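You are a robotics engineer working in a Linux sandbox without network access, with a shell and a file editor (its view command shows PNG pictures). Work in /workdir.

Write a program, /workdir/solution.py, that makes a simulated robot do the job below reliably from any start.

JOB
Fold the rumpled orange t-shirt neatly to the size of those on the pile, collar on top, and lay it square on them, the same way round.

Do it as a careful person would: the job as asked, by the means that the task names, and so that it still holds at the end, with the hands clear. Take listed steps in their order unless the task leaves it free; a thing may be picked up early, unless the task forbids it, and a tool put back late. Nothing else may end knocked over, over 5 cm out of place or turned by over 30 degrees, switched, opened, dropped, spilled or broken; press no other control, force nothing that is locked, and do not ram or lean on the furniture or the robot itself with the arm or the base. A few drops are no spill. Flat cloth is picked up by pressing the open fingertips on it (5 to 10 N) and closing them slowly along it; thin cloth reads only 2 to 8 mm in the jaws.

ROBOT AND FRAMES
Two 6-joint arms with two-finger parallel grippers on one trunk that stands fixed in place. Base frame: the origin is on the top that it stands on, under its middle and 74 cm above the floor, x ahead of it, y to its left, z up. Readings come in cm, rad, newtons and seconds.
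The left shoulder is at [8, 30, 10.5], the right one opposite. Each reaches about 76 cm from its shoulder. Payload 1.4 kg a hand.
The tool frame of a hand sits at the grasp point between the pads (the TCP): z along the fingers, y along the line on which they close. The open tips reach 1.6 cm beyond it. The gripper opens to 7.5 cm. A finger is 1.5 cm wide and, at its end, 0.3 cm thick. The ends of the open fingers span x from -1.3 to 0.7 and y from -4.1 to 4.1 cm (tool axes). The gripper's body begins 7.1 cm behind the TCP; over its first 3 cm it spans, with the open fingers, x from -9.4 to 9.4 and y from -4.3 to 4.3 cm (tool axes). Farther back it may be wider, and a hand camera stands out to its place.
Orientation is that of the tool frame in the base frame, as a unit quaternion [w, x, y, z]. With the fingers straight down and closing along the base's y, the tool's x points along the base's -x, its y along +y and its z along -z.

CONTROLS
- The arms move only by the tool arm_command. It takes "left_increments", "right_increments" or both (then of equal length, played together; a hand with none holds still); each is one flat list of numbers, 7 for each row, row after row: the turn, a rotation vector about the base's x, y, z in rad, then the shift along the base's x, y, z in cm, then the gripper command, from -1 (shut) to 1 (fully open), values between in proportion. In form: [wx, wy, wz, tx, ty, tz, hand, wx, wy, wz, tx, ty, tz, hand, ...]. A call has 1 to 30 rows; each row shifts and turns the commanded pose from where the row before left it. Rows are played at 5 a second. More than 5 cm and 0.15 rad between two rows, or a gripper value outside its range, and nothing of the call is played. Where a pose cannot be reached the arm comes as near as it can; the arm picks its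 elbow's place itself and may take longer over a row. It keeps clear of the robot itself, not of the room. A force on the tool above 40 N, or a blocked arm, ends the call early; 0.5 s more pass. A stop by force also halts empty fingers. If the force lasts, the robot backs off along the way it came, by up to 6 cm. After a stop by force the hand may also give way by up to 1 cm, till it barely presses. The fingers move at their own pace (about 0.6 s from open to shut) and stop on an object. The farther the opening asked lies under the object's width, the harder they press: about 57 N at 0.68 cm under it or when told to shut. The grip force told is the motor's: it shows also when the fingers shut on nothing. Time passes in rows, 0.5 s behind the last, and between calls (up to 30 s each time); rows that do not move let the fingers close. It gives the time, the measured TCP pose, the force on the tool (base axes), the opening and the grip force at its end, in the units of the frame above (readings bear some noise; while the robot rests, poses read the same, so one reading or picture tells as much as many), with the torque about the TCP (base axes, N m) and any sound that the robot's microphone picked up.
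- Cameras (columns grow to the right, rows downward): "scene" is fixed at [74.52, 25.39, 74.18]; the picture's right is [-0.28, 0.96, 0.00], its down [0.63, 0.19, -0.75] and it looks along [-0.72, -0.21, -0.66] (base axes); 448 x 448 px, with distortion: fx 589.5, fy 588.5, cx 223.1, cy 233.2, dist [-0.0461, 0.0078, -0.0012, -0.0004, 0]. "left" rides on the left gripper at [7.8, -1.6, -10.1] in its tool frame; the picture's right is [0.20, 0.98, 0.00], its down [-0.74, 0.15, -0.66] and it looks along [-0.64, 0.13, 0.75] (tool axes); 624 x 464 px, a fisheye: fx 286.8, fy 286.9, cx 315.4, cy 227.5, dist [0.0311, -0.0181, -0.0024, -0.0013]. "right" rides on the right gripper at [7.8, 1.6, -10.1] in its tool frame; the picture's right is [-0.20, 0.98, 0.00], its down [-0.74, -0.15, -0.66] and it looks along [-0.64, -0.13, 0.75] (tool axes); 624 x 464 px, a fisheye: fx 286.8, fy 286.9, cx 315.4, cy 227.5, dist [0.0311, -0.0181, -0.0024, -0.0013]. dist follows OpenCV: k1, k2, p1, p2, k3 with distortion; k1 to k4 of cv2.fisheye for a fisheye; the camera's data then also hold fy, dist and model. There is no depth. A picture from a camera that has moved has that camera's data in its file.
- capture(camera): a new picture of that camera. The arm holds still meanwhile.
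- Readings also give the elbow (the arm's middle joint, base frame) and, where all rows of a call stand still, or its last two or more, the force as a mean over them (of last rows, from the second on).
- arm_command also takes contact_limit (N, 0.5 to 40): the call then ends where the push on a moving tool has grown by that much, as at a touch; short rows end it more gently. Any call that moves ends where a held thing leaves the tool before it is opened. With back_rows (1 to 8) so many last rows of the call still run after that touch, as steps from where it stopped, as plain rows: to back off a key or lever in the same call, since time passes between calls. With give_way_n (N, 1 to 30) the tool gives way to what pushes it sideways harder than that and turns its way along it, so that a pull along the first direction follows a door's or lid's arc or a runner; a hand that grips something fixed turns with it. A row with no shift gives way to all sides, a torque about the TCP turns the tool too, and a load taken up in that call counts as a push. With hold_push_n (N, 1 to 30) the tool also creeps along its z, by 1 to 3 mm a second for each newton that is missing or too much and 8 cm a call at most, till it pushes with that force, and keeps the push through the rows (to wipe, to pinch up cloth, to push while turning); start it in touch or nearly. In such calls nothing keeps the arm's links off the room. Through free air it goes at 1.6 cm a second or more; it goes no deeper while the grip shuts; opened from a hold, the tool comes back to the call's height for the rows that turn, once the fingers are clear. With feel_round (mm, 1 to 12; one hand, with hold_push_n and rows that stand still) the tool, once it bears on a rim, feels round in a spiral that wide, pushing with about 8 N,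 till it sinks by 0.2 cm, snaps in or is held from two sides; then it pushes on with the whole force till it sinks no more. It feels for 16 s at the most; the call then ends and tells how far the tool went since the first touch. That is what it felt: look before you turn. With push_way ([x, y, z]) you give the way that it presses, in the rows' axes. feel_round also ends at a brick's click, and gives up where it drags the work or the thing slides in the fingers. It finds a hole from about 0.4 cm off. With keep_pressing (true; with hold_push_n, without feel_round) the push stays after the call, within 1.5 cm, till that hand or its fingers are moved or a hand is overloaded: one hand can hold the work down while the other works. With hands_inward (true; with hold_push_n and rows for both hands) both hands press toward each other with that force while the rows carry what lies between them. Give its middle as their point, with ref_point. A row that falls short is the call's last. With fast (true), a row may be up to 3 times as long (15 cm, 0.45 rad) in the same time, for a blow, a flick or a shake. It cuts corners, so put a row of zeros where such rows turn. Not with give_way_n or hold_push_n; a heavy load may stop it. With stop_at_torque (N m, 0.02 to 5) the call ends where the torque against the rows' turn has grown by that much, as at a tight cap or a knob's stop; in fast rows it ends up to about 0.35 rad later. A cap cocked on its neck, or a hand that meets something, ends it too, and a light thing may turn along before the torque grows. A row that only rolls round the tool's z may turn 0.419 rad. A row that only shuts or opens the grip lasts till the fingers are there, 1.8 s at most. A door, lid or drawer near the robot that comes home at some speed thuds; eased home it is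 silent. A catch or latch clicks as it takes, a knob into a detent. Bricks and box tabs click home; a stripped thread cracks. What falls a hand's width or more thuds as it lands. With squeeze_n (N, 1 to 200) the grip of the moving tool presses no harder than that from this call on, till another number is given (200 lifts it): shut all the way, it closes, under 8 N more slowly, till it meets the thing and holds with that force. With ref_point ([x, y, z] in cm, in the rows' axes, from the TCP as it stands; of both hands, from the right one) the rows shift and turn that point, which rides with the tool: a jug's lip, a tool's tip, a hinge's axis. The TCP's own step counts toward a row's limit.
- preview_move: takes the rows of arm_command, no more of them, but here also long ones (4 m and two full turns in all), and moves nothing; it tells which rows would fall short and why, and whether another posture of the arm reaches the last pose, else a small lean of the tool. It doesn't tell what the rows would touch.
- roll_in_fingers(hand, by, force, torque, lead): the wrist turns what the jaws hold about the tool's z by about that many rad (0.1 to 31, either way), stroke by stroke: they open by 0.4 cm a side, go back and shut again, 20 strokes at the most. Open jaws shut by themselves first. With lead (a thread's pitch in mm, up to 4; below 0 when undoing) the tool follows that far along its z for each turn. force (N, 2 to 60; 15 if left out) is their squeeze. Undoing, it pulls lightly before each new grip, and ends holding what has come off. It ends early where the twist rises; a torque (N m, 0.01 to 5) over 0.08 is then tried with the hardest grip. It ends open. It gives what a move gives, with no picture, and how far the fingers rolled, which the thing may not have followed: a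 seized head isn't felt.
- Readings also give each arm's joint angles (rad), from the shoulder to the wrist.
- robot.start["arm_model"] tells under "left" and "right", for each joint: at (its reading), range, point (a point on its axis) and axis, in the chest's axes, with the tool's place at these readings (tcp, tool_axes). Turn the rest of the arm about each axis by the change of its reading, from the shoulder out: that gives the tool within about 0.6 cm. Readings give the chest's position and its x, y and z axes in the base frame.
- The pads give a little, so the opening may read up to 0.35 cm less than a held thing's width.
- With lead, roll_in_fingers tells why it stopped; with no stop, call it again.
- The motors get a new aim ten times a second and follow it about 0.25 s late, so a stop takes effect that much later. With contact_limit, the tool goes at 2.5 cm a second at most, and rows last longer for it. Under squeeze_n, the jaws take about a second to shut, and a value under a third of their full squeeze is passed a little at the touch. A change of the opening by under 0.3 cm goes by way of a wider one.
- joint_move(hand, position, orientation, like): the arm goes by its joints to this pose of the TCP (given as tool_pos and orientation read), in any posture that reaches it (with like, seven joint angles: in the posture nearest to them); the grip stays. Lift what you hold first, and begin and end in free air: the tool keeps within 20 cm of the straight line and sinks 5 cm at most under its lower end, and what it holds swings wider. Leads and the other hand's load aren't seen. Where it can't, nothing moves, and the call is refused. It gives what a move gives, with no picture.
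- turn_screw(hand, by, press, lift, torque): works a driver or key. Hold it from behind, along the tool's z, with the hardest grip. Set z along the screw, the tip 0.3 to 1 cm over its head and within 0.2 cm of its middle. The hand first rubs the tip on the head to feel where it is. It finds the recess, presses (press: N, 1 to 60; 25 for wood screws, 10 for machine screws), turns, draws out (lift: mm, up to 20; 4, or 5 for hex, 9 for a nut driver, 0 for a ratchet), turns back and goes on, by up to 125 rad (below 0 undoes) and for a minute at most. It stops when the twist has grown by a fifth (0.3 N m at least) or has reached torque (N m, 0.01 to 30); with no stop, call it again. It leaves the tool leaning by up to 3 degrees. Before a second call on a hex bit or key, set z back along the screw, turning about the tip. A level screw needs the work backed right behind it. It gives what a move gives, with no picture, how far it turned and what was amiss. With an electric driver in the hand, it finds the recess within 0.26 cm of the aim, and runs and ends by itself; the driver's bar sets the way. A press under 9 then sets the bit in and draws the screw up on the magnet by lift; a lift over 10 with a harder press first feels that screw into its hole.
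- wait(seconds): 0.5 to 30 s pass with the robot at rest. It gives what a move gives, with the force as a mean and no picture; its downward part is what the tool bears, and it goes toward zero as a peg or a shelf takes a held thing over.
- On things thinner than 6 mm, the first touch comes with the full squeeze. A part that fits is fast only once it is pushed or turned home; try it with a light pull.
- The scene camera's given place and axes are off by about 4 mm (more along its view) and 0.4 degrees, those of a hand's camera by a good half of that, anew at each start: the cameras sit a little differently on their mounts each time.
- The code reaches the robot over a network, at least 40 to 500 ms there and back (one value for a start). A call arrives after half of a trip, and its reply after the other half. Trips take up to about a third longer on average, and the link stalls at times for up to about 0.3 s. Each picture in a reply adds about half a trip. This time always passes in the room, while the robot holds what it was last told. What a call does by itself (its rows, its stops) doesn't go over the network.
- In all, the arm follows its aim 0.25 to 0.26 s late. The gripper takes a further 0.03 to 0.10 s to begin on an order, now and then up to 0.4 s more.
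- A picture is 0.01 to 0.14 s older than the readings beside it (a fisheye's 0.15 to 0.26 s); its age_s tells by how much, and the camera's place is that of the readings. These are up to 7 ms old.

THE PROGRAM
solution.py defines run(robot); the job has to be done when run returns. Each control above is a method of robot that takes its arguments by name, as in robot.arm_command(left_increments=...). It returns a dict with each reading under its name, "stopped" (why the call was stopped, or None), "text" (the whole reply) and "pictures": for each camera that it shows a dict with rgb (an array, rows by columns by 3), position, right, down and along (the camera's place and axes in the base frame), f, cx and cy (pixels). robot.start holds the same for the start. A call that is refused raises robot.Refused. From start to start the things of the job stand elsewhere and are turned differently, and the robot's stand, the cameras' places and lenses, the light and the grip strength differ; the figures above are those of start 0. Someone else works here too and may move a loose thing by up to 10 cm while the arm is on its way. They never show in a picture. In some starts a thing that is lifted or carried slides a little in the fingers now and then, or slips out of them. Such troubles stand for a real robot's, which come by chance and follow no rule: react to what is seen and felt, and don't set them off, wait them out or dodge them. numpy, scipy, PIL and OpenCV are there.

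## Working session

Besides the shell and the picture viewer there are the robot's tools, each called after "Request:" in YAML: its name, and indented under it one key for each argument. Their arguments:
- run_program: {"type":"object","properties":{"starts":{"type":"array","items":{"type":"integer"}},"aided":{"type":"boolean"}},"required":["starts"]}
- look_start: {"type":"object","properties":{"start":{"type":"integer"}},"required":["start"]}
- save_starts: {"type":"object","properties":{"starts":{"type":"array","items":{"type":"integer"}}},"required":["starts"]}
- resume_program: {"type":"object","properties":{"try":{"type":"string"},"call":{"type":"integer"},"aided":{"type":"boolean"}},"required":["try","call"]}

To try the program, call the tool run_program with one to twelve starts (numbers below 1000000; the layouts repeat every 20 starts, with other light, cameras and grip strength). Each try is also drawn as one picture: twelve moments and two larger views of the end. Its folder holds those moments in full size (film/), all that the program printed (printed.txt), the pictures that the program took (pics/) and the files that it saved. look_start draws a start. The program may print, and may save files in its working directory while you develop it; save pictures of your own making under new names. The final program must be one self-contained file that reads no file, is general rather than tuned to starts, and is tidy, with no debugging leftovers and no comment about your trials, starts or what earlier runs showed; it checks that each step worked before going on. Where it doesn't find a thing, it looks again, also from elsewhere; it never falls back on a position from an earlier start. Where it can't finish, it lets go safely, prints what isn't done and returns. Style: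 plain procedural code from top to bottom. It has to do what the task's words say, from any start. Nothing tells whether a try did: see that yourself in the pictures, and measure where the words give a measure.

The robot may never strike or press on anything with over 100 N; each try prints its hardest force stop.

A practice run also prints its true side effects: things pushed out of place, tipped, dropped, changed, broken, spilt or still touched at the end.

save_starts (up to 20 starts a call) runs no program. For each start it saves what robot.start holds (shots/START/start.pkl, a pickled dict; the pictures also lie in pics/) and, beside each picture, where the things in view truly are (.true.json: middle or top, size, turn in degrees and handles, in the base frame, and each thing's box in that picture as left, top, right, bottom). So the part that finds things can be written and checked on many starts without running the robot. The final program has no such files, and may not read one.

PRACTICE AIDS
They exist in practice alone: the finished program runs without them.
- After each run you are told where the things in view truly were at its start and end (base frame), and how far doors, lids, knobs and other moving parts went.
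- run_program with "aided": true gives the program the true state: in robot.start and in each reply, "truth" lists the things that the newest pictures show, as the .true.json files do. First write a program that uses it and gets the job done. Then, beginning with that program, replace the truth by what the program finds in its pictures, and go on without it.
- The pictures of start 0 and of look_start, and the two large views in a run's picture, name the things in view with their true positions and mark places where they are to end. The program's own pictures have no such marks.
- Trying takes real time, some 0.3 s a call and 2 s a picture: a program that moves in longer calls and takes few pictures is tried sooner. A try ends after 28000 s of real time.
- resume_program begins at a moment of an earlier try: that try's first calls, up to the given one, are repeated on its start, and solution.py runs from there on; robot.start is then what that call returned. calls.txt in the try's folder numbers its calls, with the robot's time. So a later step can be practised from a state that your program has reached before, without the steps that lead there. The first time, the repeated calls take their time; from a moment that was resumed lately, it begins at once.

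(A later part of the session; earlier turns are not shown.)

```bash
cd /workdir/dev; cat mot.py; cat e11.py; cat par.py; cat hook.py; cat mk.sh
```

```text
# ---------------------------------------------------------------- moving

TIP = 1.6
WIDEST = 7.5
LOOSE, LEVEL = (0.7, 1.0, 1.0), (0.7, 1.0, 12.0)
BALL_SIZES = np.array([5.5, 6.2, 4.5, 3.7, 3.7, 5.3, 4.8, 3.5, 3.5, 4.9, 3.9, 3.8, 3.3, 2.4, 2.4, 2, 2, 2.2, 1.6, 1.8])
HAND_BALLS = np.array([[-4.4, 0, -11.5], [-7.8, 2.7, -8], [-7.8, -2.7, -8], [-1, 2.7, -8], [-1, -2.7, -8],
                       [-1.5, 0, -4.5], [0, 0, -1], [8.1, -1.8, -10.6]])
REST = {"left": np.array([-0.3, -0.1, 1.4, 1.42, 1.57, 0.5]), "right": np.array([0.0, -0.1, 1.4, 1.42, 1.57, 0.5])}


class Trouble(Exception):
    """A step that cannot be done as planned."""


def facing(yaw, lean, bank):
    """Fingers down and the hand's camera looking along yaw; the fingertips lean that way and bank to its left."""
    return spin("z", yaw) @ spin("y", -lean) @ spin("x", bank) @ DOWN


def posture(cell, hand, tip, angles):
    """The joint readings at which the fingertips truly are at this place, facing by these angles."""
    errors, rot = cell.errors[hand], facing(*angles)
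    lean = cv2.Rodrigues(errors[12:15].copy())[0]
    pos = foot(hand) + lean.T @ (tip - TIP * rot[:, 2] - foot(hand) - errors[15:])
    return joints_for(hand, pos, lean.T @ rot) - errors[:6]


def tip_pose(cell, hand, q):
    pos, rot = true_pose(hand, q, cell.errors[hand])
    return pos + TIP * rot[:, 2], Rot.from_matrix(rot @ DOWN).as_euler("ZYX", degrees=True) * [1, -1, 1]


def measured_joints(cell, hand):
    return joints_for(hand, cell.reading[hand + "_tool_pos"], matrix(cell.reading[hand + "_orientation"]))


def aimed_tip(cell, hand):
    return tip_pose(cell, hand, cell.aim[hand])[0]


def true_tip(cell, hand):
    return tip_pose(cell, hand, measured_joints(cell, hand))[0]


def balls(hand, q):
    """Middles of the balls that cover an arm, from its foot to its camera."""
    (shoulder, elbow, wrist, knuckle, tcp), rot = chain(hand, q)
    raised = np.cross([wrist - elbow, knuckle - wrist], [SIDE[hand] * np.sin(q[0]), np.cos(q[0]), 0])
    quarters = np.arange(1, 5)[:, None] / 4
    return np.vstack([foot(hand) - 5 * UP, shoulder, shoulder + quarters * (elbow - shoulder),
                      elbow + quarters * (wrist - elbow) + 0.16 * (1 - quarters) * raised[0],
                      knuckle, knuckle + 0.95 * raised[1], tcp + (HAND_BALLS * [1, SIDE[hand], 1]) @ rot.T])


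def rooms(cell, joints):
    """The room (cm) that arms in these postures leave to all around them, and their joints' way to the stops."""
    arms, size = {hand: balls(hand, joints.get(hand, cell.aim[hand])) for hand in HANDS}, BALL_SIZES
    room = [(np.linalg.norm(arms["left"][:, None] - arms["right"], axis=2) - size[:, None] - size).ravel()]
    for hand, q in joints.items():
        arm = arms[hand]
        off_pile = np.maximum(abs(arm - cell.keep_off[0]) - cell.keep_off[1], 0)
        room += [(np.linalg.norm(arm[10:, None] - arm[:5], axis=2) - size[10:, None] - size[:5]).ravel(),
                 np.hypot(arm[:, 0], arm[:, 1]) - size - np.interp(arm[:, 2], [9, 17], [5, 1.5]),
                 (np.minimum(arm[:, 2], np.linalg.norm(off_pile, axis=1) - 0.5) - size)[[9, 12, 13, 14, 15, 16, 19]],
                 arm[2:, 1] - size[2:] - cell.wall, 15 * (q - LOW - 0.03), 15 * (HIGH - 0.03 - q)]
    return np.concatenate(room)


def room_along(cell, paths):
    return min(rooms(cell, dict(zip(paths, joints))).min() for joints in zip(*paths.values()))


def arrange(cell, tips, wishes, guess, firmness):
    """Angles near the wished ones at which the hands reach these places with room to spare; joints; the cost."""
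    def joints(angles):
        return {hand: posture(cell, hand, tips[hand], own) for hand, own in zip(tips, angles.reshape(-1, 3))}

    def misses(angles):
        return np.r_[((angles.reshape(-1, 3) - wishes) * firmness).ravel() / 30,
                     2 * np.maximum(1.5 - rooms(cell, joints(angles)), 0)]

    best = least_squares(lambda change: misses(np.ravel(guess) + change), np.zeros(np.size(guess)), x_scale=8,
                         ftol=1e-3, max_nfev=30)
    angles = guess + best.x.reshape(-1, 3)
    return angles, joints(angles), best.cost


def part_way(knots, marks, share):
    return np.array([np.interp(share * marks[-1], marks, column) for column in knots.T])


def plan(cell, ways, pace, ends, firmness):
    """Joint paths that lead fingertips through waypoints in step, while the hands turn through the given angles."""
    places, first = zip(*(tip_pose(cell, hand, cell.aim[hand]) for hand in ways))
    knots = np.array([np.vstack([place, way]) for place, way in zip(places, ways.values())])
    marks = np.r_[0, np.cumsum(np.linalg.norm(np.diff(knots, axis=1), axis=2).max(0) + 1e-6)]
    turns = [np.unwrap(np.vstack([own, ends.get(hand, own)]), period=360, axis=0) for hand, own in zip(ways, first)]
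    angles = wished = np.array(first)
    paths = {hand: [] for hand in ways}
    for share in np.linspace(0, 1, int(np.ceil(marks[-1] / pace - 1e-3)) + 1)[1:]:
        tips = {hand: part_way(way, marks, share) for hand, way in zip(ways, knots)}
        before, wished = wished, np.array([part_way(turn, np.arange(len(turn)), share) for turn in turns])
        angles, joints, _ = arrange(cell, tips, wished, angles + wished - before, firmness)
        for hand in ways:
            paths[hand].append(joints[hand])
    return paths


def sweep(cell, goals, pace=4.5):
    """Joint paths that go straight to these postures."""
    steps = 1
    for hand, goal in goals.items():
        path = np.c_[np.linspace(cell.aim[hand], goal, 12), np.zeros(12)]
        rows = 11 * np.array([row_between(hand, a, b) for a, b in zip(path, path[1:])])
        steps = max(steps, np.linalg.norm(rows[:, :3], axis=1).max() / 0.145,
                    np.linalg.norm(rows[:, 3:6], axis=1).max() / pace)
    return {hand: np.linspace(cell.aim[hand], goal, int(np.ceil(steps)) + 1)[1:] for hand, goal in goals.items()}


def play(cell, paths, gaps=None, rest=0, **options):
    """Plays joint paths, one row a step or more where a step is long. A gap is a number or one for each step."""
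    steps = max(len(path) for path in paths.values()) + rest
    gaps = {hand: np.atleast_1d((gaps or {}).get(hand, cell.gap[hand])) for hand in paths}
    states = [{hand: np.r_[cell.aim[hand], cell.gap[hand]] for hand in paths}]
    for i in range(steps):
        old = states[-1]
        new = {hand: np.r_[path[min(i, len(path) - 1)], gaps[hand][min(i, len(gaps[hand]) - 1)]]
               for hand, path in paths.items()}
        for pieces in range(1, 99):
            between = [{hand: old[hand] + (new[hand] - old[hand]) * k / pieces for hand in paths}
                       for k in range(pieces + 1)]
            rows = np.array([row_between(hand, a[hand], b[hand])
                             for a, b in zip(between, between[1:]) for hand in paths])
            if np.linalg.norm(rows[:, :3], axis=1).max() < 0.149 and np.linalg.norm(rows[:, 3:6], axis=1).max() < 4.95:
                break
        states += between[1:]
    for first in range(0, len(states) - 1, 30):
        part = states[first:first + 31]
        rows = {hand + "_increments": [v for a, b in zip(part, part[1:]) for v in row_between(hand, a[hand], b[hand])]
                for hand in paths}
        cell.reading = cell.robot.arm_command(**rows, **options)
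        astray = "out of reach" in cell.reading["text"]
        for hand in paths:
            cell.aim[hand], cell.gap[hand] = part[-1][hand][:6], part[-1][hand][6]
            astray |= np.linalg.norm(chain(hand, cell.aim[hand])[0][-1] - cell.reading[hand + "_tool_pos"]) > 5
        if cell.reading["stopped"] or astray:
            for hand in paths:
                cell.aim[hand] = measured_joints(cell, hand)
            raise Trouble(cell.reading["stopped"] or "a move fell short")


def row_between(hand, old, new):
    (before, old_rot), (after, new_rot) = chain(hand, old), chain(hand, new)
    return [float(v) for v in (*Rot.from_matrix(new_rot @ old_rot.T).as_rotvec(), *(after[-1] - before[-1]),
                               np.clip(2 * new[6] / WIDEST - 1, -1, 1))]


def glide(cell, ways, pace=3.0, ends=None, firmness=LOOSE, **how):
    play(cell, plan(cell, ways, pace, ends or {}, firmness), **how)


def swing(cell, goals, **how):
    """Takes empty hands to postures; where the straight way is not clear, they first draw back one by one."""
    def retreat(hand):
        return sweep(cell, {hand: REST[hand]})

    for hand in sorted(goals, key=lambda hand: -room_along(cell, retreat(hand))):
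        least = min(rooms(cell, goals).min(), rooms(cell, cell.aim).min(), 0.3)
        if room_along(cell, sweep(cell, goals)) < least - 0.3:
            play(cell, retreat(hand))
    play(cell, sweep(cell, goals), **how)


def look(cell, name):
    return make_view(name, cell.robot.capture(camera=name)["pictures"][name], cell.reading)

def snap(cell,tag):
    for h in HANDS: show(f'{tag}_{h[0]}',cell.robot.capture(camera=h)['pictures'][h]['rgb'][60:300,170:470])
def grip(cell,cloth,packet,gap,bite,slide,b0,b1,press,firm,back=6):
    reach=packet.length-back; held=packet.middle+(reach-packet.length/2)*packet.way
    P={h:inside(cloth,held-SIDE[h]*packet.width/2*packet.side,1.5)+SIDE[h]*(bite-1.5)*packet.side for h in HANDS}
    w=np.array([[heading(packet.side)-90*SIDE[h],0,(b0+b1)/2] for h in HANDS])
    A,_,cost=arrange(cell,{h:at(P[h],-2) for h in HANDS},w,w,firm); log(P,A,cost); A=dict(zip(HANDS,A))
    out={h:-toward(A[h][0]+90) for h in HANDS}
    def pose(h,s,z): 
        b=b0+(b1-b0)*s*s; return posture(cell,h,at(P[h]+slide*(1-s)*out[h],z+gap*(1-s)/2*toward(b)[1]),(A[h][0],A[h][1],b))
    a=[A[h] for h in HANDS]
    swing(cell,arrange(cell,{h:at(P[h]+3*out[h]+[0,4*SIDE[h]],9) for h in HANDS},a,a,LOOSE)[1],gaps=dict.fromkeys(HANDS,gap))
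    lead=plan(cell,{h:[at(P[h]+slide*out[h],6),at(P[h]+slide*out[h],4)] for h in HANDS},2.5,A,LOOSE)
    D={h:0.55+0.035*np.linalg.norm(P[h]-foot(h)[:2])+press for h in HANDS}
    def tr(*a,**k):
        try: play(cell,*a,**k)
        except Trouble: pass
    tr({h:lead[h]+[pose(h,0,z) for z in (1.8,.5,-D[h]/2,-D[h])] for h in HANDS}); snap(cell,'a')
    for ss,tag in (((.15,.3,.45,.6),'b'),((.7,.8,.9,1),'c')):
        tr({h:[pose(h,s,-D[h]) for s in ss] for h in HANDS},dict.fromkeys(HANDS,gap*(1-np.array(ss)))); snap(cell,tag)
    return P,held,reach
def move(cell,packet,P,held,reach):
    pile=cell.pile
    def stations(*steps):
        return {hand: [at(middle, z) + spin("z", turned) @ at(edge - held + 0.0 * SIDE[hand] * packet.side, 0)
                       for middle, z, turned in steps] for hand, edge in P.items()}
    turn, high = wrap(heading(pile.way) - heading(packet.way)), pile.top + reach + 5
    goal = pile.middle + (reach - packet.length / 2) * pile.way
    first, last = held - (reach - 6) * packet.way, goal - (reach + 1.5) * pile.way
    ends = {hand: (heading(pile.side) - 90 * SIDE[hand], 0, 22) for hand in HANDS}
    carry(cell, stations((held, 3, 0), (first, high, 0)), pace=2.5); snap(cell,'d'); show('e_s',look(cell,'scene').picture['rgb'][208:,:300])
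    carry(cell, stations(*((first + share * (last - first), high, share * turn) for share in np.linspace(0, 1, 7))),
          pace=2, ends=ends, rest=2); show('e_r',look(cell,'right').picture['rgb'])
    carry(cell, stations((last, high - 2, turn), (goal - pile.way, pile.top + 4, turn), (goal, pile.top + 1.0, turn)),
          pace=1.2, ends=ends); snap(cell,'f')
    let_go(cell, {hand: -5 * SIDE[hand] * pile.side for hand in HANDS}, gap=3)
    swing(cell,SURVEY); find_pile(cell, cell.pile.top + 2)
def run(robot):
    cell=new_cell(robot)
    cloth = find_cloth(cell, height=1.5); packet=block(hull(cloth.mask), -100)
    move(cell,packet,*grip(cell,cloth,packet,*PAR))
PAR=(6.8,4.8,3.3,7,28,0.3,(0.7,2,12),6.5)
def _hook(name):
    def deco(f):
        old=globals()[name]; globals()[name]=lambda *a,**k:f(old,*a,**k)
    return deco
def rect(b): return np.array([b.middle+i*b.length/2*b.way+j*b.width/2*b.side for i,j in((1,1),(1,-1),(-1,-1),(-1,1))])
@_hook('play')
def _(old,cell,paths,*a,**how):
    r=room_along(cell,paths)
    if r<0.7: log('ROOM',round(r,1),[(divmod(int(x.argmin()),20),float(x.min().round(1))) for x in (rooms(cell,dict(zip(paths,j))) for j in zip(*paths.values())) if x.min()<.7][:6])
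    if cell.reading['clock']>DBG.limit: raise RuntimeError('time')
    old(cell,paths,*a,**how)
DBG.limit=420
@_hook('learn_cell')
def _(old,cell):
    cell.robot.cell=cell; v=old(cell); log('mat',cell.mat); dump('cal',(cell.errors,cell.mat)); dump('calviews',v); return v
@_hook('silhouette')
def _(old,cell,views,height=.3):
    dump('views',views); c=old(cell,views,height); DBG.pic=dict(views=views,cloth=c,height=height); DBG.at=DBG.n
    if c: log('cloth',round(area(c.mask)),'printed',c.printed)
    show('top',draw(**DBG.pic)); return c
@_hook('fit_shirt')
def _(old,c):
    lie,bad=old(c); log('fit',lie,round(bad),'creases',-past_fold(lie, unfolded(lie, [[0, 2], [0, 38]]))); DBG.pic.update(lie=lie,text=f'bad {bad:.0f}'); show('top',draw(**DBG.pic)); return lie,bad
@_hook('best_hold')
def _(old,*a):
    r=old(*a); log('hold',r); DBG.pic['text']+=f' rank {r[0]}'; return r
@_hook('pinch')
def _(old,cell,spots,**k):
    a,c=pinch_angles(cell,spots); log('pinch',[s[0] for s in spots.values()],a.round().tolist(),round(c,2))
    if DBG.at==DBG.n: show('top',draw(points=[s[0] for s in spots.values()],**DBG.pic))
    return old(cell,spots,**k)
@_hook('block')
def _(old,*a):
    b=old(*a); log('block',b.middle,heading(b.way),np.round([b.length,b.width,b.filled,b.jut],2)); return b
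@_hook('pile_in')
def _(old,cell,view,height):
    dump('pile',view); p=old(cell,view,height); log('pile',height,p and p.badge)
    show('top',draw([view],polys=[rect(p),border(p.mask)] if p else [],height=height-.5)); return p
for _n in ('spread','shake_out','hang_and_lay','fold_far_side','fold_in_half','stack','put_down'):
    _hook(_n)(lambda old,*a,_n=_n,**k:(log('==',_n,DBG.n),old(*a,**k))[1])
@_hook('run')
def _(old,robot):
    try: old(Spy(robot))
    except Exception:
        import traceback; log(traceback.format_exc()); print('FAILED')
#!/bin/bash
cd /workdir; cat dev/kin.py dev/see.py dev/find.py dev/mot.py dev/job.py dev/dbg.py dev/dbg2.py "$@" dev/hook.py > solution.py; python3 -c "import ast;ast.parse(open('solution.py').read())"; date
```

```bash
cd /workdir/dev; cat find.py
```

```text
# ---------------------------------------------------------------- finding the shirt

HALF_PATTERN = np.array([[16, 0], [16, 26.3], [20.1, 25.2], [24.6, 33.2], [14.2, 39.3], [6.6, 42.2], [5.3, 43.4]])
PATTERN = np.vstack([HALF_PATTERN, [0, 42.2], HALF_PATTERN[::-1] * [-1, 1]])
PATTERN_MIDDLE = np.array([0.0, 22.0])
BADGE = np.array([0.0, 28.5])


def on_mat(cell, points, margin):
    return np.all([points @ toward(cell.mat[4] + 90 * side) < cell.mat[side] - margin for side in range(4)], axis=0)


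def largest(mask):
    labels = ndi.label(mask)[0]
    return labels == 1 + np.argmax(np.bincount(labels.ravel(), minlength=2)[1:])


def area(mask):
    return mask.sum() / SCALE ** 2


def distances(mask):
    """How far (cm) each place lies outside a mask; negative inside."""
    return np.where(mask, 0.5 - ndi.distance_transform_edt(mask), ndi.distance_transform_edt(~mask) - 0.5) / SCALE


def border(mask):
    contours = cv2.findContours(mask.astype(np.uint8), cv2.RETR_EXTERNAL, cv2.CHAIN_APPROX_NONE)[0]
    return CORNER + max(contours, key=len)[:, 0, ::-1] / SCALE


def hull(mask):
    return cv2.fillConvexPoly(mask.astype(np.uint8), cv2.convexHull(cv2.findNonZero(mask.astype(np.uint8))), 1) > 0


def silhouette(cell, views, height=0.3):
    """The cloth on the mat: its mask, where the views tell anything, its outline and the print that shows."""
    tops = [from_above(view, height) for view in views]
    vote = sum(top.sharp ** 2 * top.seen * (1.0 * (top.warm | top.blue) - 1.5 * top.mat) for top in tops)
    vote = vote * on_mat(cell, GRID, 0.6)
    mask = ndi.binary_fill_holes(largest(morph(morph(vote > 0, cv2.MORPH_OPEN, 0.4), cv2.MORPH_CLOSE, 0.6)))
    if area(mask) < 12:
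        return None
    mask = ndi.binary_fill_holes(mask | hull(mask) & morph(mask, cv2.MORPH_DILATE, 2.5) & (vote >= 0))
    known = morph(vote != 0, cv2.MORPH_CLOSE, 0.6) | mask
    rim = border(mask)
    inner, pale = morph(mask, cv2.MORPH_ERODE, 1.0), []
    for top in tops:
        cloth = inner & ndi.binary_fill_holes(top.warm | top.blue)
        if cloth.any():
            pale.append(cloth & (top.glow < np.median(top.glow[cloth]) - 0.35))
    return SimpleNamespace(mask=mask, known=known, outside=distances(mask), middle=GRID[mask].mean(0),
                           rim=rim[sample(morph(known, cv2.MORPH_ERODE, 0.6), rim) > 0.5],
                           badge=GRID[mask & morph(np.any([top.blue for top in tops], axis=0), cv2.MORPH_OPEN, 0.4)],
                           printed=max(map(area, pale), default=0))


def pattern_distances():
    cut = np.zeros((400, 400), np.uint8)
    cv2.fillPoly(cut, [np.round(16 * ((PATTERN - PATTERN_MIDDLE) * SCALE + 200)[:, ::-1]).astype(np.int32)], 1, shift=4)
    return distances(cut > 0) + 0.5 / SCALE


PATTERN_DISTANCES = pattern_distances()
PATTERN_RIM = np.vstack([np.linspace(a, b, int(np.linalg.norm(b - a) / 1.5) + 1, endpoint=False)
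                         for a, b in zip(PATTERN, np.roll(PATTERN, -1, 0))])


def warp(lie):
    """A lie tells how the shirt lies: its middle, its turn, its fold's heading and offset, its shear and stretch."""
    return spin("z", lie[2])[:2, :2] @ [[1 + lie[6] / 100, lie[5] / 100], [lie[5] / 100, 1 + lie[7] / 100]]


def past_fold(lie, points):
    return points @ toward(lie[3]) - lie[4]


def mirrored(lie, points):
    return points - 2 * past_fold(lie, points)[..., None] * toward(lie[3])


def unfolded(lie, marks):
    return lie[:2] + (np.asarray(marks, float) - PATTERN_MIDDLE) @ warp(lie).T


def on_table(lie, marks):
    points = unfolded(lie, marks)
    return np.where(past_fold(lie, points)[..., None] > 0, mirrored(lie, points), points)


def in_pattern(lie, points):
    return (points - lie[:2]) @ np.linalg.inv(warp(lie)).T + PATTERN_MIDDLE


def off_pattern(lie, points):
    pixels = (in_pattern(lie, np.atleast_2d(points)) - PATTERN_MIDDLE) * SCALE + 200
    return ndi.map_coordinates(PATTERN_DISTANCES, np.moveaxis(pixels, -1, 0), order=1, mode="nearest")


def off_shirt(lie, points):
    return np.maximum(np.minimum(off_pattern(lie, points), off_pattern(lie, mirrored(lie, points))),
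                      past_fold(lie, points))


def straight_edges(cloth):
    """Heading and offset of the longest straight pieces of the outline that have nearly all cloth behind them."""
    found, inside = [], GRID[::5, ::5][cloth.mask[::5, ::5]]
    for way in np.arange(-180, 180, 2.0):
        offsets = np.percentile(inside @ toward(way), 92) + np.arange(0, 8, 0.3)
        counts = (abs(cloth.rim @ toward(way) - offsets[:, None]) < 0.6).sum(1)
        found.append((counts.max() * (1.5 - 0.5 * toward(way)[0]), way, offsets[counts.argmax()]))
    edges = []
    for _, way, offset in sorted(found, reverse=True):
        if all(abs(wrap(way - other)) > 20 for other, _ in edges):
            edges.append((way, offset))
    return edges[:3]


def rough_lies(cloth):
    """The lies, with one of the outline's straight edges for a fold, that cover the cloth best."""
    table = np.stack(np.mgrid[-35:85, -70:85], -1).astype(float)
    stamp = np.stack(np.mgrid[-30:31, -30:31], -1).astype(float)
    lies = []
    for edge in straight_edges(cloth):
        fold, found = np.r_[0, 0, 0, edge], []
        past = past_fold(fold, table) > 0
        points = np.where(past[..., None], mirrored(fold, table), table)
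        worth = sample(cloth.mask, points) * np.where(past, 0.3, 1) - 2 * sample(cloth.known & ~cloth.mask, points)
        for turn in range(0, 360, 10):
            shape = off_pattern(np.r_[0, 0, turn, np.zeros(5)], stamp) < 0
            score = cv2.matchTemplate(worth.astype(np.float32), shape.astype(np.float32), cv2.TM_CCORR)
            place = table[np.unravel_index(score.argmax(), score.shape)] + 30
            found.append((score.max(), np.r_[place, turn, edge, 0, 0, 0]))
        peaks = [own for i, own in enumerate(found) if own[0] >= max(found[i - 1][0], found[(i + 1) % 36][0])]
        lies += [lie for _, lie in sorted(peaks, key=lambda peak: -peak[0])[:5]]
    return lies


def fit_shirt(cloth):
    """The lie of a smooth shirt with one fold that matches the silhouette best, and the places that differ."""
    bare = -distances(cloth.known & ~cloth.mask)

    def misses(lie):
        return np.r_[off_shirt(lie, cloth.rim[::5]), np.maximum(sample(bare, on_table(lie, PATTERN_RIM)), 0),
                     np.repeat(lie[5:] * [0.1, 0.2, 0.2], 4)]

    def differing(lie):
        return morph(cloth.known & ((off_shirt(lie, GRID) < 0) != cloth.mask), cv2.MORPH_OPEN, 0.2)

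    def badness(lie):
        astray = np.linalg.norm(cloth.badge - on_table(lie, BADGE), axis=1) > 7
        return area(differing(lie)) + 10 * area(astray)

    lie = min((least_squares(misses, lie, loss="cauchy", f_scale=1.0, ftol=1e-3, diff_step=None, max_nfev=40).x
               for lie in rough_lies(cloth)), key=badness)
    return lie, badness(lie)


def block(mask, near):
    """The rectangle that a folded shirt fills. Its way, toward the collar, lies within 45 degrees of near."""
    rim, points = border(mask), GRID[mask]

    def crispness(turn):
        counts = [np.histogram((rim - rim.mean(0)) @ toward(own), 600, (-30, 30))[0] for own in (turn, turn + 90)]
        return (ndi.gaussian_filter1d(np.array(counts, float), 3) ** 2).sum()

    turn = max(near + np.arange(-44.75, 45, 0.5), key=crispness)
    axes = np.array([toward(turn), toward(turn + 90)])
    low, high = np.percentile(points @ axes.T, [2, 98], axis=0)
    middle, size = (low + high) / 2 @ axes, (high - low) / 0.96
    return SimpleNamespace(middle=middle, way=axes[0], side=axes[1], length=size[0], width=size[1],
                           filled=area(mask) / size.prod(), jut=(abs((rim - middle) @ axes.T) - size / 2).max())


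def pile_height(cell, views):
    """The height at which the views agree on where the blue print beside the mat lies, or None."""
    heights, tracks = np.arange(0, 12, 0.05), []
    for view in views:
        top = from_above(view, 3.0)
        blue = ndi.binary_fill_holes(largest(top.blue & ~on_mat(cell, GRID, 0)))
        if area(blue) > 8 and top.warm[abs(distances(blue) - 2) < 0.3].mean() > 0.4:
            sight = at(GRID[blue].mean(0), 3.0) - view.origin
            tracks.append(view.origin + np.outer(heights - view.origin[2], sight / sight[2]))
    if len(tracks) < 3:
        return None
    scatter = np.minimum(np.linalg.norm(tracks - np.median(tracks, axis=0), axis=2), 2).mean(0)
    return heights[scatter.argmin()] if scatter.min() < 1.2 else None


def pile_in(cell, view, height):
    """The top of the pile beside the mat, or None where the view does not show it."""
    top = from_above(view, height - 0.5)
    labels = ndi.label(morph(top.orange, cv2.MORPH_OPEN, 0.4))[0]
    mask = hull(labels == np.argmax(np.bincount(labels[~on_mat(cell, GRID, 0) & (labels > 0)], minlength=1)))
    if not 200 < area(mask) < 650 or area(mask & top.blue) < 8:
        return None
    mask = hull(mask | top.pale & morph(mask, cv2.MORPH_DILATE, 1.6))
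    badge = GRID[mask & top.blue].mean(0)
    pile = block(mask, heading(GRID[mask].mean(0) - badge))
    pile.mask, pile.top, pile.badge = mask, height, badge
    return pile
```

```bash
cd /workdir/dev; cat kin.py see.py; cat dbg.py dbg2.py
```

```text
import itertools
from types import SimpleNamespace

import cv2
import numpy as np
from scipy import ndimage as ndi
from scipy.optimize import least_squares
from scipy.spatial.transform import Rotation as Rot

HANDS = ("left", "right")
SIDE = {"left": 1, "right": -1}
UP = np.array([0.0, 0.0, 1.0])
DOWN = np.diag([-1.0, 1.0, -1.0])
UPPER, FORE, WRIST, FORE_BEND = 26.4, 25.225, 7.4, 1.811
TCP_FROM_WRIST = np.array([4.4, 0.0, 16.63])
LOW = np.array([-2.58, -1.536, 0.6, -1.536, 0.035, -2.059])
HIGH = np.array([3.02, 2.059, 3.054, 1.536, 3.107, 2.059])


def unit(v):
    v = np.asarray(v, float)
    return v / max(np.linalg.norm(v), 1e-9)


def spin(axis, degrees):
    c, s = np.cos(np.radians(degrees)), np.sin(np.radians(degrees))
    return np.array({"x": [[1, 0, 0], [0, c, -s], [0, s, c]], "y": [[c, 0, s], [0, 1, 0], [-s, 0, c]],
                     "z": [[c, -s, 0], [s, c, 0], [0, 0, 1]]}[axis])


def heading(v):
    return float(np.degrees(np.arctan2(v[1], v[0])))


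def toward(degrees):
    return np.array([np.cos(np.radians(degrees)), np.sin(np.radians(degrees))])


def wrap(degrees):
    return (degrees + 180.0) % 360.0 - 180.0


def at(xy, z):
    return np.array([xy[0], xy[1], z], float)


def foot(hand):
    return np.array([6.0, 30.0 * SIDE[hand], 10.5])


def joints_for(hand, pos, rot):
    """Joint angles that put the tool at a pose; out of reach, the elbow's angle lies beyond its stop."""
    wrist = np.asarray(pos, float) - rot @ TCP_FROM_WRIST - foot(hand)
    yaw = np.arctan2(wrist[1], wrist[0])
    out = np.array([np.cos(yaw), np.sin(yaw), 0.0])
    across = np.array([-out[1], out[0], 0.0])
    along = rot[:, 2]
    pitch = np.arctan2(along[2], along @ out)
    r = wrist @ out - 2.0 - WRIST * np.cos(pitch)
    z = wrist[2] - WRIST * np.sin(pitch)
    cos_bend = (r * r + z * z - UPPER ** 2 - FORE ** 2) / (2 * UPPER * FORE)
    bend = np.arccos(np.clip(cos_bend, -1, 0.99)) - 5 * max(cos_bend - 0.99, 0)
    upper = np.arctan2(z, r) + np.arctan2(FORE * np.sin(bend), UPPER + FORE * np.cos(bend))
    q1 = np.pi / 2 - upper
    q2 = FORE_BEND - q1 - (upper - bend)
    q3 = np.pi / 2 - q1 - q2 - pitch
    q4 = np.pi / 2 + SIDE[hand] * np.arcsin(np.clip(along @ across, -1, 1))
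    level = np.sin(pitch) * out - np.cos(pitch) * UP
    q5 = SIDE[hand] * np.arctan2(rot[:, 1] @ level, rot[:, 0] @ level)
    return np.array([-SIDE[hand] * yaw, q1, q2, q3, q4, q5])


def chain(hand, q):
    """Shoulder, elbow, two wrist points and TCP for these joint angles, and the tool's axes."""
    s = SIDE[hand]
    out = np.array([np.cos(q[0]), -s * np.sin(q[0]), 0.0])
    pitches = (np.pi / 2 - q[1], FORE_BEND - q[1] - q[2], np.pi / 2 - q[1] - q[2] - q[3])
    points = [foot(hand) + 2.0 * out]
    for length, pitch in zip((UPPER, FORE, WRIST), pitches):
        points.append(points[-1] + length * (np.cos(pitch) * out + np.sin(pitch) * UP))
    yaw, pitch, sway, roll = np.degrees([-s * q[0], -pitches[2] - np.pi / 2, s * (q[4] - np.pi / 2), s * q[5]])
    rot = spin("z", yaw) @ spin("y", pitch) @ spin("x", sway) @ spin("z", roll) @ DOWN
    return np.array(points + [points[-1] + rot @ TCP_FROM_WRIST]), rot


def matrix(quat):
    return Rot.from_quat([quat[1], quat[2], quat[3], quat[0]]).as_matrix()


# ---------------------------------------------------------------- cameras

SCALE = 5.0
CORNER = np.array([-10.0, -56.0])
GRID = CORNER + np.stack(np.mgrid[0:300, 0:560], -1) / SCALE
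JOINT_DOUBT = np.array([0.006, 0.008, 0.008, 0.05, 0.05, 0.05])
MOUNT_DOUBT = np.array([0.004, 0.004, 0.004, 0.2, 0.2, 0.2])
FOOT_DOUBT = np.array([0.006, 0.02, 0.005, 1.0, 0.7, 0.4])
JOINT_PLAY = 0.003


def pixel(xy):
    """Row and column of table points in the top view."""
    return (np.asarray(xy, float)[..., :2] - CORNER) * SCALE


def sample(image, xy, order=1):
    return ndi.map_coordinates(np.asarray(image, np.float32), np.moveaxis(pixel(np.atleast_2d(xy)), -1, 0),
                               order=order, mode="nearest")


def disc(radius):
    return cv2.getStructuringElement(cv2.MORPH_ELLIPSE, (2 * int(round(radius * SCALE)) + 1,) * 2)


def morph(mask, how, radius):
    return cv2.morphologyEx(mask.astype(np.uint8), how, disc(radius)) > 0


def rays(picture, pixels):
    """Viewing directions of pixels, in the camera's own axes."""
    lens = np.array([[picture["f"], 0, picture["cx"]], [0, picture["fy"], picture["cy"]], [0, 0, 1.0]])
    undistort = cv2.fisheye.undistortPoints if picture["model"] == "fisheye" else cv2.undistortPoints
    flat = undistort(np.array(pixels, float).reshape(-1, 1, 2), lens, np.array(picture["dist"], float))[:, 0]
    ways = np.c_[flat, np.ones(len(flat))]
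    return ways / np.linalg.norm(ways, axis=1, keepdims=True)


def project(view, points):
    """Columns and rows at which a view shows points; far outside where it cannot show them."""
    picture, k = view.picture, view.picture["dist"]
    x, y, z = np.moveaxis((points - view.origin) @ view.axes, -1, 0)
    if picture["model"] == "fisheye":
        r = np.hypot(x, y) + 1e-9
        angle = np.arctan2(r, z)
        gain = angle * np.polyval([k[3], k[2], k[1], k[0], 1], angle * angle) / r
        a, b, seen = x * gain, y * gain, angle < 1.05
    else:
        x, y = x / np.maximum(z, 1), y / np.maximum(z, 1)
        r2 = x * x + y * y
        gain = np.polyval([k[4], k[1], k[0], 1], r2)
        a = x * gain + 2 * k[2] * x * y + k[3] * (r2 + 2 * x * x)
        b = y * gain + k[2] * (r2 + 2 * y * y) + 2 * k[3] * x * y
        seen = r2 < 1
    return (np.where(seen, picture["f"] * a + picture["cx"], -99).astype(np.float32),
            np.where(seen, picture["fy"] * b + picture["cy"], -99).astype(np.float32))


def tones(rgb):
    """Red against green and blue against green, which hardly change with the light, and the brightness."""
    r, g, b = np.moveaxis(cv2.GaussianBlur(np.asarray(rgb, np.float32), (0, 0), 0.8) + 2, -1, 0)
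    return np.log(r / g), np.log(b / g), r, g


def colours(rgb, mat_tone):
    """Masks of the mat, the wood, the orange cloth and its print, judged against the mat's colour."""
    red, blue, r, g = tones(rgb)
    red, blue = red - mat_tone[0], blue - mat_tone[1]
    return SimpleNamespace(mat=(red < 0.2) & (red > -0.25) & (abs(blue) < 0.16) & (g > 18),
                           wood=(red > 0.45) & (red < 0.75) & (blue < 0) & (r > 60),
                           warm=(red > 0.58) & (blue < -0.12) & (r > 28),
                           orange=(red - blue > 1.03) & (red > 0.66) & (r > 28),
                           blue=(blue > 0.42) & (red < 0.35) & (g > 25), pale=(blue > -0.02) & (r > 120),
                           glow=red - blue)


def mat_lines(picture, kinds):
    """Straight borders between mat and wood: the outward normal of each one's viewing plane, and its end rays."""
    red = tones(picture["rgb"])[2]
    mat = cv2.morphologyEx(kinds.mat.astype(np.uint8), cv2.MORPH_OPEN, np.ones((3, 3)))
    steps = np.arange(-3, 4.1, 0.5)
    edge, beyond = np.zeros((0, 2)), np.zeros((0, 2))
    for contour in cv2.findContours(mat, cv2.RETR_EXTERNAL, cv2.CHAIN_APPROX_NONE)[0]:
        if len(contour) < 100:
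            continue
        border = contour[:, 0].astype(float)
        run = np.roll(border, -4, 0) - np.roll(border, 4, 0)
        out = np.c_[-run[:, 1], run[:, 0]] / (np.linalg.norm(run, axis=1, keepdims=True) + 1e-9)
        across = np.moveaxis(border[:, None] + out[:, None] * steps[:, None], -1, 0)[::-1]
        profile = ndi.map_coordinates(red, across, order=1)
        dark, rise = profile[:, :1], profile[:, -3:].max(1, keepdims=True) - profile[:, :1]
        offset = steps[-1] + 0.25 - 0.5 * np.clip((profile - dark) / (rise + 1e-6), 0, 1).sum(1, keepdims=True)
        good = (ndi.map_coordinates(kinds.wood, across[:, :, -1], order=0) > 0) & (rise[:, 0] > 25)
        good &= np.hypot(border[:, 0] - picture["cx"], border[:, 1] - picture["cy"]) < 1.04 * picture["f"]
        edge = np.vstack([edge, (border + out * offset)[good][::2]])
        beyond = np.vstack([beyond, (border + out * 5)[good][::2]])
    if len(edge) < 25:
        return []
    edge, beyond, lines = rays(picture, edge), rays(picture, beyond), []
    chance = np.random.default_rng(0)
    while len(edge) >= 25 and len(lines) < 4:
        normals = np.cross(*edge[chance.integers(len(edge), size=(2, 300))])
        normals = normals[np.linalg.norm(normals, axis=1) > 0.03]
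        near = abs(normals @ edge.T) < np.linalg.norm(normals, axis=1, keepdims=True) * 0.6 / picture["f"]
        if not len(near) or near.sum(1).max() < 25:
            break
        on = near[near.sum(1).argmax()]
        _, run, normal = np.linalg.svd(edge[on], full_matrices=False)[2]
        ends = edge[on][[(edge[on] @ run).argmin(), (edge[on] @ run).argmax()]]
        lines.append((normal * np.sign((beyond[on] @ normal).sum()), ends - np.outer(ends @ normal, normal)))
        rest = abs(edge @ normal) > 2.5 / picture["f"]
        edge, beyond = edge[rest], beyond[rest]
    return lines


def make_view(name, picture, reading):
    """A picture with its camera's pose as the robot reads it, and the mat's borders in it."""
    red, blue, _, g = tones(picture["rgb"])
    green = (red < -0.15) & (blue < -0.03) & (g > 30)
    mat_tone = (np.median(red[green]), np.median(blue[green])) if green.sum() > 1500 else (-0.33, -0.23)
    view = SimpleNamespace(name=name, picture=picture, mat_tone=mat_tone, lines=[],
                           origin=np.array(picture["position"], float),
                           axes=np.array([picture["right"], picture["down"], picture["along"]], float).T)
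    pos, rot = np.zeros(3), np.eye(3)
    if name in HANDS:
        pos, rot = np.array(reading[name + "_tool_pos"]), matrix(reading[name + "_orientation"])
        view.joints = joints_for(name, pos, rot)
    view.mount = (rot.T @ (view.origin - pos), rot.T @ view.axes)
    for normal, ends in mat_lines(picture, colours(picture["rgb"], mat_tone)):
        facing = heading(view.axes @ normal)
        if abs(wrap(4 * facing)) < 80:
            view.lines.append((int(round(facing / 90)) % 4, ends))
    return view


def true_pose(hand, joints, errors):
    """Where a tool truly is at these joint readings. The errors: six of joints, six of camera, six of the foot."""
    points, rot = chain(hand, joints + errors[:6])
    lean = cv2.Rodrigues(errors[12:15].copy())[0]
    return foot(hand) + errors[15:] + lean @ (points[-1] - foot(hand)), lean @ rot


def camera_pose(view, errors, play):
    """Where a view's camera truly was, given the lasting errors and the joints' play in this view."""
    pos, rot = true_pose(view.name, view.joints + play, errors) if view.name in HANDS else (np.zeros(3), np.eye(3))
    return pos + rot @ (view.mount[0] + errors[9:12]), rot @ view.mount[1] @ cv2.Rodrigues(errors[6:9].copy())[0]


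def line_misses(view, errors, play, mat):
    """By how much, in units of their precision, a view's borders miss the mat's four sides."""
    origin, axes = camera_pose(view, errors, play)
    misses = [np.zeros(0)]
    for side, ends in view.lines:
        out = toward(mat[4] + 90 * side)
        misses.append(ends @ axes.T @ unit(at(out * origin[2], mat[side] - out @ origin[:2])) / 0.0012)
    return np.concatenate(misses)


def slopes(function, x):
    value = function(x)
    return value, np.array([(function(x + 1e-5 * step) - value) / 1e-5 for step in np.eye(len(x))]).T


def distrust(misses, limit):
    """A variance for each miss that grows fast for borders which miss by more than the limit."""
    return np.repeat(1 + (misses.reshape(-1, 2) ** 2).mean(1) ** 2 / limit ** 4 * (1 + limit ** 2), 2)


def calibrate(cell, views):
    """Finds the errors of arms and cameras, and the mat's sides, that fit all views together."""
    names = HANDS + ("scene",)
    arm = np.r_[JOINT_DOUBT, MOUNT_DOUBT, FOOT_DOUBT]
    doubt = np.r_[arm, arm, 1.7 * arm, [99.0] * 4, 0.5]
    x = np.r_[np.zeros(54), [25.0] * 4, 0.0]
    for limit in (None, None, None, None, 150, 100, 70, 50, 30, 20, 15):
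        weight, pull = np.diag(doubt ** -2.0), -x / doubt ** 2
        for view in (view for view in views if view.lines):
            own = np.r_[18 * names.index(view.name) + np.arange(18), 54:59]
            misses, slope = slopes(lambda v: line_misses(view, v[:18], np.zeros(6), v[18:]), x[own])
            noise = np.diag(distrust(misses, limit) if limit else 400 + misses ** 2 / 4)
            trust = np.linalg.inv(noise + JOINT_PLAY ** 2 * slope[:, :6] @ slope[:, :6].T)
            weight[np.ix_(own, own)] += slope.T @ trust @ slope
            pull[own] -= slope.T @ trust @ misses
        x = x + np.linalg.solve(weight, pull)
    cell.errors, cell.mat = dict(zip(names, x[:54].reshape(3, 18))), x[54:]


def register(cell, view):
    """Corrects a view's pose by the calibration and by the mat's borders that it shows."""
    errors, play = cell.errors[view.name], np.zeros(6)
    for limit in (40, 20, 8, 4) if view.name in HANDS and view.lines else ():
        misses, slope = slopes(lambda v: line_misses(view, errors, v, cell.mat), play)
        trusted = slope.T / distrust(misses, limit)
        play = play - np.linalg.solve(trusted @ slope + np.eye(6) / JOINT_PLAY ** 2,
                                      trusted @ misses + play / JOINT_PLAY ** 2)
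    view.origin, view.axes = camera_pose(view, errors, play)
    view.play = play
    return view


def from_above(view, height):
    """The view as it would look from straight above if all it shows lay at this height."""
    points = np.dstack([GRID, np.full(GRID.shape[:2], height)])
    rgb = cv2.remap(np.ascontiguousarray(view.picture["rgb"]), *project(view, points), cv2.INTER_LINEAR)
    top = colours(rgb, view.mat_tone)
    top.rgb = rgb
    top.seen = morph(rgb.any(2), cv2.MORPH_ERODE, 0.4)
    top.sharp = view.picture["f"] * (view.origin[2] - height) / ((points - view.origin) ** 2).sum(2)
    return top


# ---------------------------------------------------------------- practice only
import time as _time, pickle as _pickle
np.set_printoptions(precision=2, suppress=True, linewidth=220)
DBG = SimpleNamespace(n=0, truth=None, t0=_time.time(), k=0)
def log(*a):
    with open('log.txt', 'a') as f: print(*a, file=f)
def shirt():
    return DBG.truth
def _truth(r):
    for x in r.get('truth') or []:
        if x['name'] == 'orange t-shirt': DBG.truth = x; return {k: x[k] for k in x if k not in ('name', 'box')}
class Spy:
    def __init__(self, robot):
        self.robot = robot; self.start = robot.start; self.Refused = robot.Refused; _truth(robot.start); self.cell = None
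    def __getattr__(self, k):
        def f(**kw):
            DBG.n += 1; r = getattr(self.robot, k)(**kw); log('#', DBG.n, k, r['text'][:300].replace('\n', ' ') if k == 'preview_move' else ''); return r
        return f
    def capture(self, camera):
        DBG.n += 1; r = self.robot.capture(camera=camera); log('#', DBG.n, 'cap', camera, _truth(r) or ''); return r
    def arm_command(self, **kw):
        DBG.n += 1; r = self.robot.arm_command(**kw); s = ''
        for h in HANDS:
            if h + '_increments' in kw:
                rows = np.reshape(kw[h + '_increments'], (-1, 7)); want = chain(h, self.cell.aim[h])[0][-1] + rows[:, 3:6].sum(0)
                q = joints_for(h, r[h + '_tool_pos'], matrix(r[h + '_orientation']))
                s += f" | {h[0]} tip {tip_pose(self.cell, h, q)[0].round(1)} {tip_pose(self.cell, h, q)[1].round().astype(int)} err {(r[h + '_tool_pos'] - want).round(1)} F {np.round(r[h + '_ft_force']).astype(int)} gap {r[h + '_finger_gap']}"
        extra = [l for l in r['text'].split('\n') if not l.startswith(('left_', 'right_', 'chest', 'clock', 'left joints', 'right joints', 'stops so', 'hardest'))]
        log('#', DBG.n, 't', r['clock'], 'real', round(_time.time() - DBG.t0), 'rows', len(rows), s, *extra)
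        return r
def dump(name, obj):
    _pickle.dump(obj, open(f'{DBG.n:03d}_{name}.pkl', 'wb'))
def show(name, rgb):
    cv2.imwrite(f'{DBG.n:03d}_{name}.jpg', np.ascontiguousarray(rgb[..., ::-1]), [cv2.IMWRITE_JPEG_QUALITY, 93])
def fuse(views,height=0.3):
    tops=[from_above(v,height) for v in views]
    w=[t.sharp**6*t.seen*(1e-3+(t.warm|t.blue|t.mat|t.wood))+1e-12 for t in tops]
    return (sum(x[...,None]*t.rgb for x,t in zip(w,tops))/sum(w)[...,None]).astype('u1')
def draw(views,cloth=None,lie=None,points=(),text='',polys=(),height=.3):
    im=np.ascontiguousarray(fuse(views,height)); px=lambda p:np.round(pixel(p)[...,::-1]).astype(np.int32)
    if cloth is not None:
        r=px(cloth.rim); im[r[:,1],r[:,0]]=(255,255,255)
    if lie is not None: cv2.polylines(im,[px(on_table(lie,PATTERN_RIM))],True,(0,0,255))
    for p in polys: cv2.polylines(im,[px(p)],True,(0,255,255))
    for p,c in zip(points,((255,0,0),(0,255,0),(255,255,0),(255,0,255))*9): cv2.circle(im,tuple(int(v) for v in px(p)),4,c,-1)
    im=np.ascontiguousarray(im[60:,30:520]); cv2.putText(im,text,(4,32),0,.45,(255,255,255),1)
    return im
```

```bash
cd /workdir; ls; ls runs 2>/dev/null | tail -5; cat start0/pics/000_scene.true.json 2>/dev/null | head -c 1500; echo; cat dev/rl.sh dev/dl.sh dev/sum.py dev/fake.py; cat /tmp/ed.py; cat dev/v.py
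```

```text
dev
pics
runs
shots
solution.py
start0
018_start8
019_start1
020_start1
021_start1
022_start1

d=$(ls -d /workdir/runs/* | tail -1); grep -v "cap [lr]" $d/log.txt | sed "s/real [0-9]*//; s/  */ /g; s/tip //g; s/ err \[[^]]*\]//g; s/'//g; s/(the readings.*//" | cut -c1-${2:-300} | tail -${1:-14}; grep "cap r" $d/log.txt | tail -1 | sed "s/'//g"
grep -v cap ${1:-/tmp/dry/log.txt} | sed 's/err[^|]*gap/g/g; s/real [0-9]*//; s/  */ /g; s/tip //g' | cut -c1-${2:-170}
import sys,re,glob,numpy as np
for d in sorted(glob.glob('/workdir/runs/%03d_start*'%int(sys.argv[1])),key=lambda d:int(d.split('start')[1])):
    o=[]; L=None; t=0
    for l in open(d+'/log.txt'):
        m=re.search(r'l tip \[([^]]*)\]',l)
        if m: L=np.array(m[1].split(),float)
        m=re.match(r'# \d+ t ([\d.]+)',l)
        if m: t=float(m[1])
        if 'passed its limit' in l: o.append('F!')
        if 'out of reach' in l and l[0]=='#': o.append('OOR'+l.split()[1])
        if 'blocked' in l: o.append('BLK'+l.split()[1])
        if l.startswith('cloth'): o.append('A'+l.split()[1])
        if l.startswith('fit'): m=re.search(r'\] (\d+) creases \[(.*)\]',l); c=np.array(m[2].split(),float); o.append('b'+m[1]+(str(c.round(1)) if (abs(c-9.5)<5).all() else ''))
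        if l.startswith('hold'): o.append('r'+l[6:].split(',')[0])
        if l.startswith('TROUBLE') or l.startswith('Runtime'): o.append('<'+l.strip()[:50]+'>')
        if l.startswith('==') and l.split()[1] not in('hang_and_lay','spread'): o.append(l.split()[1].replace('shake_out','SH')+l.split()[2])
        if l.startswith('pinch') and l.count('array')==1 and L is not None and L[2]<9 and L[1]>20:
            p=np.array(re.search(r'array\(\[([^]]*)\]',l)[1].split(','),float); o.append('len%.0f'%np.linalg.norm(p-L[:2]))
    print(d.split('start')[1]+':',*o,'t',round(t))
"""Kinematic stand-in for dry runs: catches crashes and unreachable poses before a real try."""
import sys,os,pickle,json,copy
src=open('/workdir/solution.py').read(); os.makedirs('/tmp/dry',exist_ok=True); os.chdir('/tmp/dry'); os.system('rm -f /tmp/dry/*')
exec(compile(src,'/workdir/solution.py','exec'))
class Fake:
    class Refused(Exception): pass
    def __init__(s,i):
        s.start=pickle.load(open(f'/workdir/shots/{i}/start.pkl','rb')); s.truth=json.load(open(f'/workdir/shots/{i}/pics/000_scene.true.json'))['things']
        s.sh=[x for x in s.truth if x['name'].startswith('folded')][0]['centre'][1]+27.5
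        s.P={h:[np.array(s.start[h+'_tool_pos']),matrix(s.start[h+'_orientation']),1] for h in HANDS}; s.t=0; s.m={}; s.rays={}
        for n,p in s.start['pictures'].items():
            pos,R=s.P[n][:2] if n in HANDS else (np.zeros(3),np.eye(3))
            s.m[n]=(R.T@(p['position']-pos),R.T@np.array([p['right'],p['down'],p['along']]).T)
            H,W=p['rgb'].shape[:2]; s.rays[n]=rays(p,np.stack(np.mgrid[0:H,0:W][::-1],-1)).reshape(H,W,3)
        s.tex=np.zeros(GRID.shape[:2]+(3,),'u1'); s.tex[:]=(170,128,88); X,Y=GRID[...,0],GRID[...,1]-s.sh
        s.tex[(X>-5)&(X<43)&(Y>-16)&(Y<42)]=(70,100,80); s.tex[(X>44)|(Y<-43)]=(140,130,120)
        s.tex[(abs(X-28.5)<11.5)&(abs(Y+27.5)<9.5)]=(190,103,48); s.tex[np.hypot(X-33,Y+27.5)<2.5]=(70,100,190); s.bare=s.tex.copy(); s.X,s.Y=X,Y+s.sh
        c=s.truth[0]['centre']; s.tex[np.hypot(X-c[0],Y+s.sh-c[1])<10]=(190,103,48)
        s.start['pictures']={n:s.capture(n)['pictures'][n] for n in s.m}; s.start['truth']=s.truth
    def capture(s,camera):
        pos,R=s.P[camera][:2] if camera in HANDS else (np.zeros(3),np.eye(3)); o=pos+R@s.m[camera][0]; A=R@s.m[camera][1]
        d=s.rays[camera]@A.T; P=o+d*(o[2]/np.maximum(-d[...,2],1e-3))[...,None]; px=pixel(P).astype('f4')
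        p=dict(s.start['pictures'][camera]); p.update(position=o,right=A[:,0],down=A[:,1],along=A[:,2],rgb=cv2.remap(s.tex,px[...,1],px[...,0],cv2.INTER_LINEAR,borderValue=(140,130,120)))
        return dict(pictures={camera:p},truth=s.truth,text='',stopped=None)
    def arm_command(s,**kw):
        for h in HANDS:
            rows=np.reshape(kw.get(h+'_increments',[]),(-1,7)); assert len(rows)<=30
            for r in rows:
                k=3 if kw.get("fast") else 1; assert np.linalg.norm(r[:3])<=.15*k and np.linalg.norm(r[3:6])<=5*k and abs(r[6])<=1
                s.P[h]=[s.P[h][0]+r[3:6],Rot.from_rotvec(r[:3]).as_matrix()@s.P[h][1],r[6]]
                q=joints_for(h,*s.P[h][:2])
                if (q<LOW-[0,0,.25,0,0,0]).any() or (q>HIGH).any(): print('LIMIT',DBG.n,h,joints_for(h,*s.P[h][:2]))
            if len(rows): n=len(rows)
        s.t+=n*.2+.8; r=dict(stopped=None,text='',clock=round(s.t,1),pictures={})
        for h in HANDS:
            r.update({h+'_tool_pos':s.P[h][0].copy(),h+'_orientation':np.roll(Rot.from_matrix(s.P[h][1]).as_quat(),1),h+'_ft_force':[0,0,0],h+'_ft_torque':[0,0,0],h+'_finger_gap':round(max(.6,(s.P[h][2]+1)*3.75),2),h+'_grip_force':10})
        return r

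def paint(cell,m,badge=None):
    f=cell.robot.robot; f.tex=f.bare.copy(); f.tex[m]=(190,103,48)
    if badge is not None: f.tex[np.linalg.norm(GRID-badge,axis=2)<2.8]=(70,100,190)
ST=SimpleNamespace(k=0)
SEQ=[((-22,30),(23,32.6),1),((22.6,32.6),(-14.7,1.3),0),((-10,39.2),(-14.7,1.3),1),((-10,39.2),(-10,1.3),0)]
SEQ[1]=((-22.6,32.6),(14.7,1.3),0)
@_hook('hang_and_lay')
def _(old,cell,*a):
    old(cell,*a); l,r,up=SEQ[min(ST.k,3)]; ST.k+=1; L,R=(aimed_tip(cell,h)[:2]-[.5,0] for h in HANDS); l,r=np.array(l),np.array(r)
    t=heading(L-R)-heading(l-r); w=heading(L-R)+90
    lie=np.r_[(L+R)/2-spin('z',t)[:2,:2]@((l+r)/2-PATTERN_MIDDLE),t,w,R@toward(w),0,0,0]
    paint(cell,off_shirt(lie,GRID)<0,on_table(lie,BADGE) if up else None)
@_hook('shake_out')
def _(old,cell,*a):
    ST.k=0; f=cell.robot.robot; paint(cell,np.hypot((f.X-32)/6,(f.Y-cell.mat[1]+29)/22)<1); old(cell,*a)
def box(f,l,mid):
    d=GRID-mid; return (abs(d@toward(SLANT))<9.5)&(abs(d@toward(SLANT+90))<l/2)
@_hook('fold_far_side')
def _(old,cell,*a):
    old(cell,*a); f=cell.robot.robot; ST.o=np.array([13.5,-11])+9.5*toward(SLANT); paint(cell,box(f,41,ST.o+19.2*toward(SLANT+90))|(np.linalg.norm(GRID-ST.o-36*toward(SLANT+90),axis=2)<6))
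@_hook('fold_in_half')
def _(old,cell,*a):
    old(cell,*a); f=cell.robot.robot; paint(cell,box(f,22,ST.o+12*toward(SLANT+90)),ST.o+16*toward(SLANT+90))
if __name__=='__main__':
    for i in sys.argv[1:]: DBG.n=0; f=Fake(int(i)); run(f); print(i,'ok',round(f.t),'s',DBG.n,'calls')
def sub(f,a,b):
    f='/workdir/dev/'+f+'.py'; s=open(f).read(); assert s.count(a)==1,(f,a,s.count(a)); open(f,'w').write(s.replace(a,b))
def cut(f,a,b,new):
    f='/workdir/dev/'+f+'.py'; s=open(f).read(); i=s.index(a); j=s.index(b,i) if b else len(s); open(f,'w').write(s[:i]+new+s[j:])
import sys,pickle,glob,os,time
sys.path.insert(0,'/workdir/dev')
for f in ('kin','see','mot','find','job','dbg','dbg2'): exec(compile(open(f'/workdir/dev/{f}.py').read(),f'/workdir/dev/{f}.py','exec'))
log=print
from mont import mont
def load(run,start,k=-1,what='views'):
    return pickle.load(open(sorted(glob.glob(f'/workdir/runs/{run:03d}_start{start}/*_{what}.pkl'))[k],'rb'))
def cell_of(run,start):
    e,m=load(run,start,0,'cal'); return SimpleNamespace(errors=e,mat=m,aim=dict(REST),keep_off=np.array([[28.5,-m[3]-11.5,0],[12,10,2]]),wall=-m[3]-27)
def zoom(v,x0,x1,y0,y1,s=10,h=.3,grid=False):
    X,Y=np.mgrid[x0:x1:1/s,y0:y1:1/s]; P=np.dstack([X,Y,X*0+h])
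    im=cv2.remap(np.ascontiguousarray(v.picture['rgb'][...,::-1]),*project(v,P),cv2.INTER_CUBIC)
    if grid:
        for x in range(int(np.ceil(x0/5))*5,int(x1),5): cv2.line(im,(0,int((x-x0)*s)),(8,int((x-x0)*s)),(255,255,255)); cv2.putText(im,str(x),(9,int((x-x0)*s)+4),0,.35,(255,255,255))
        for y in range(int(np.ceil(y0/5))*5,int(y1),5): cv2.line(im,(int((y-y0)*s),0),(int((y-y0)*s),8),(255,255,255)); cv2.putText(im,str(y),(int((y-y0)*s)-6,18),0,.35,(255,255,255))
    return im
```

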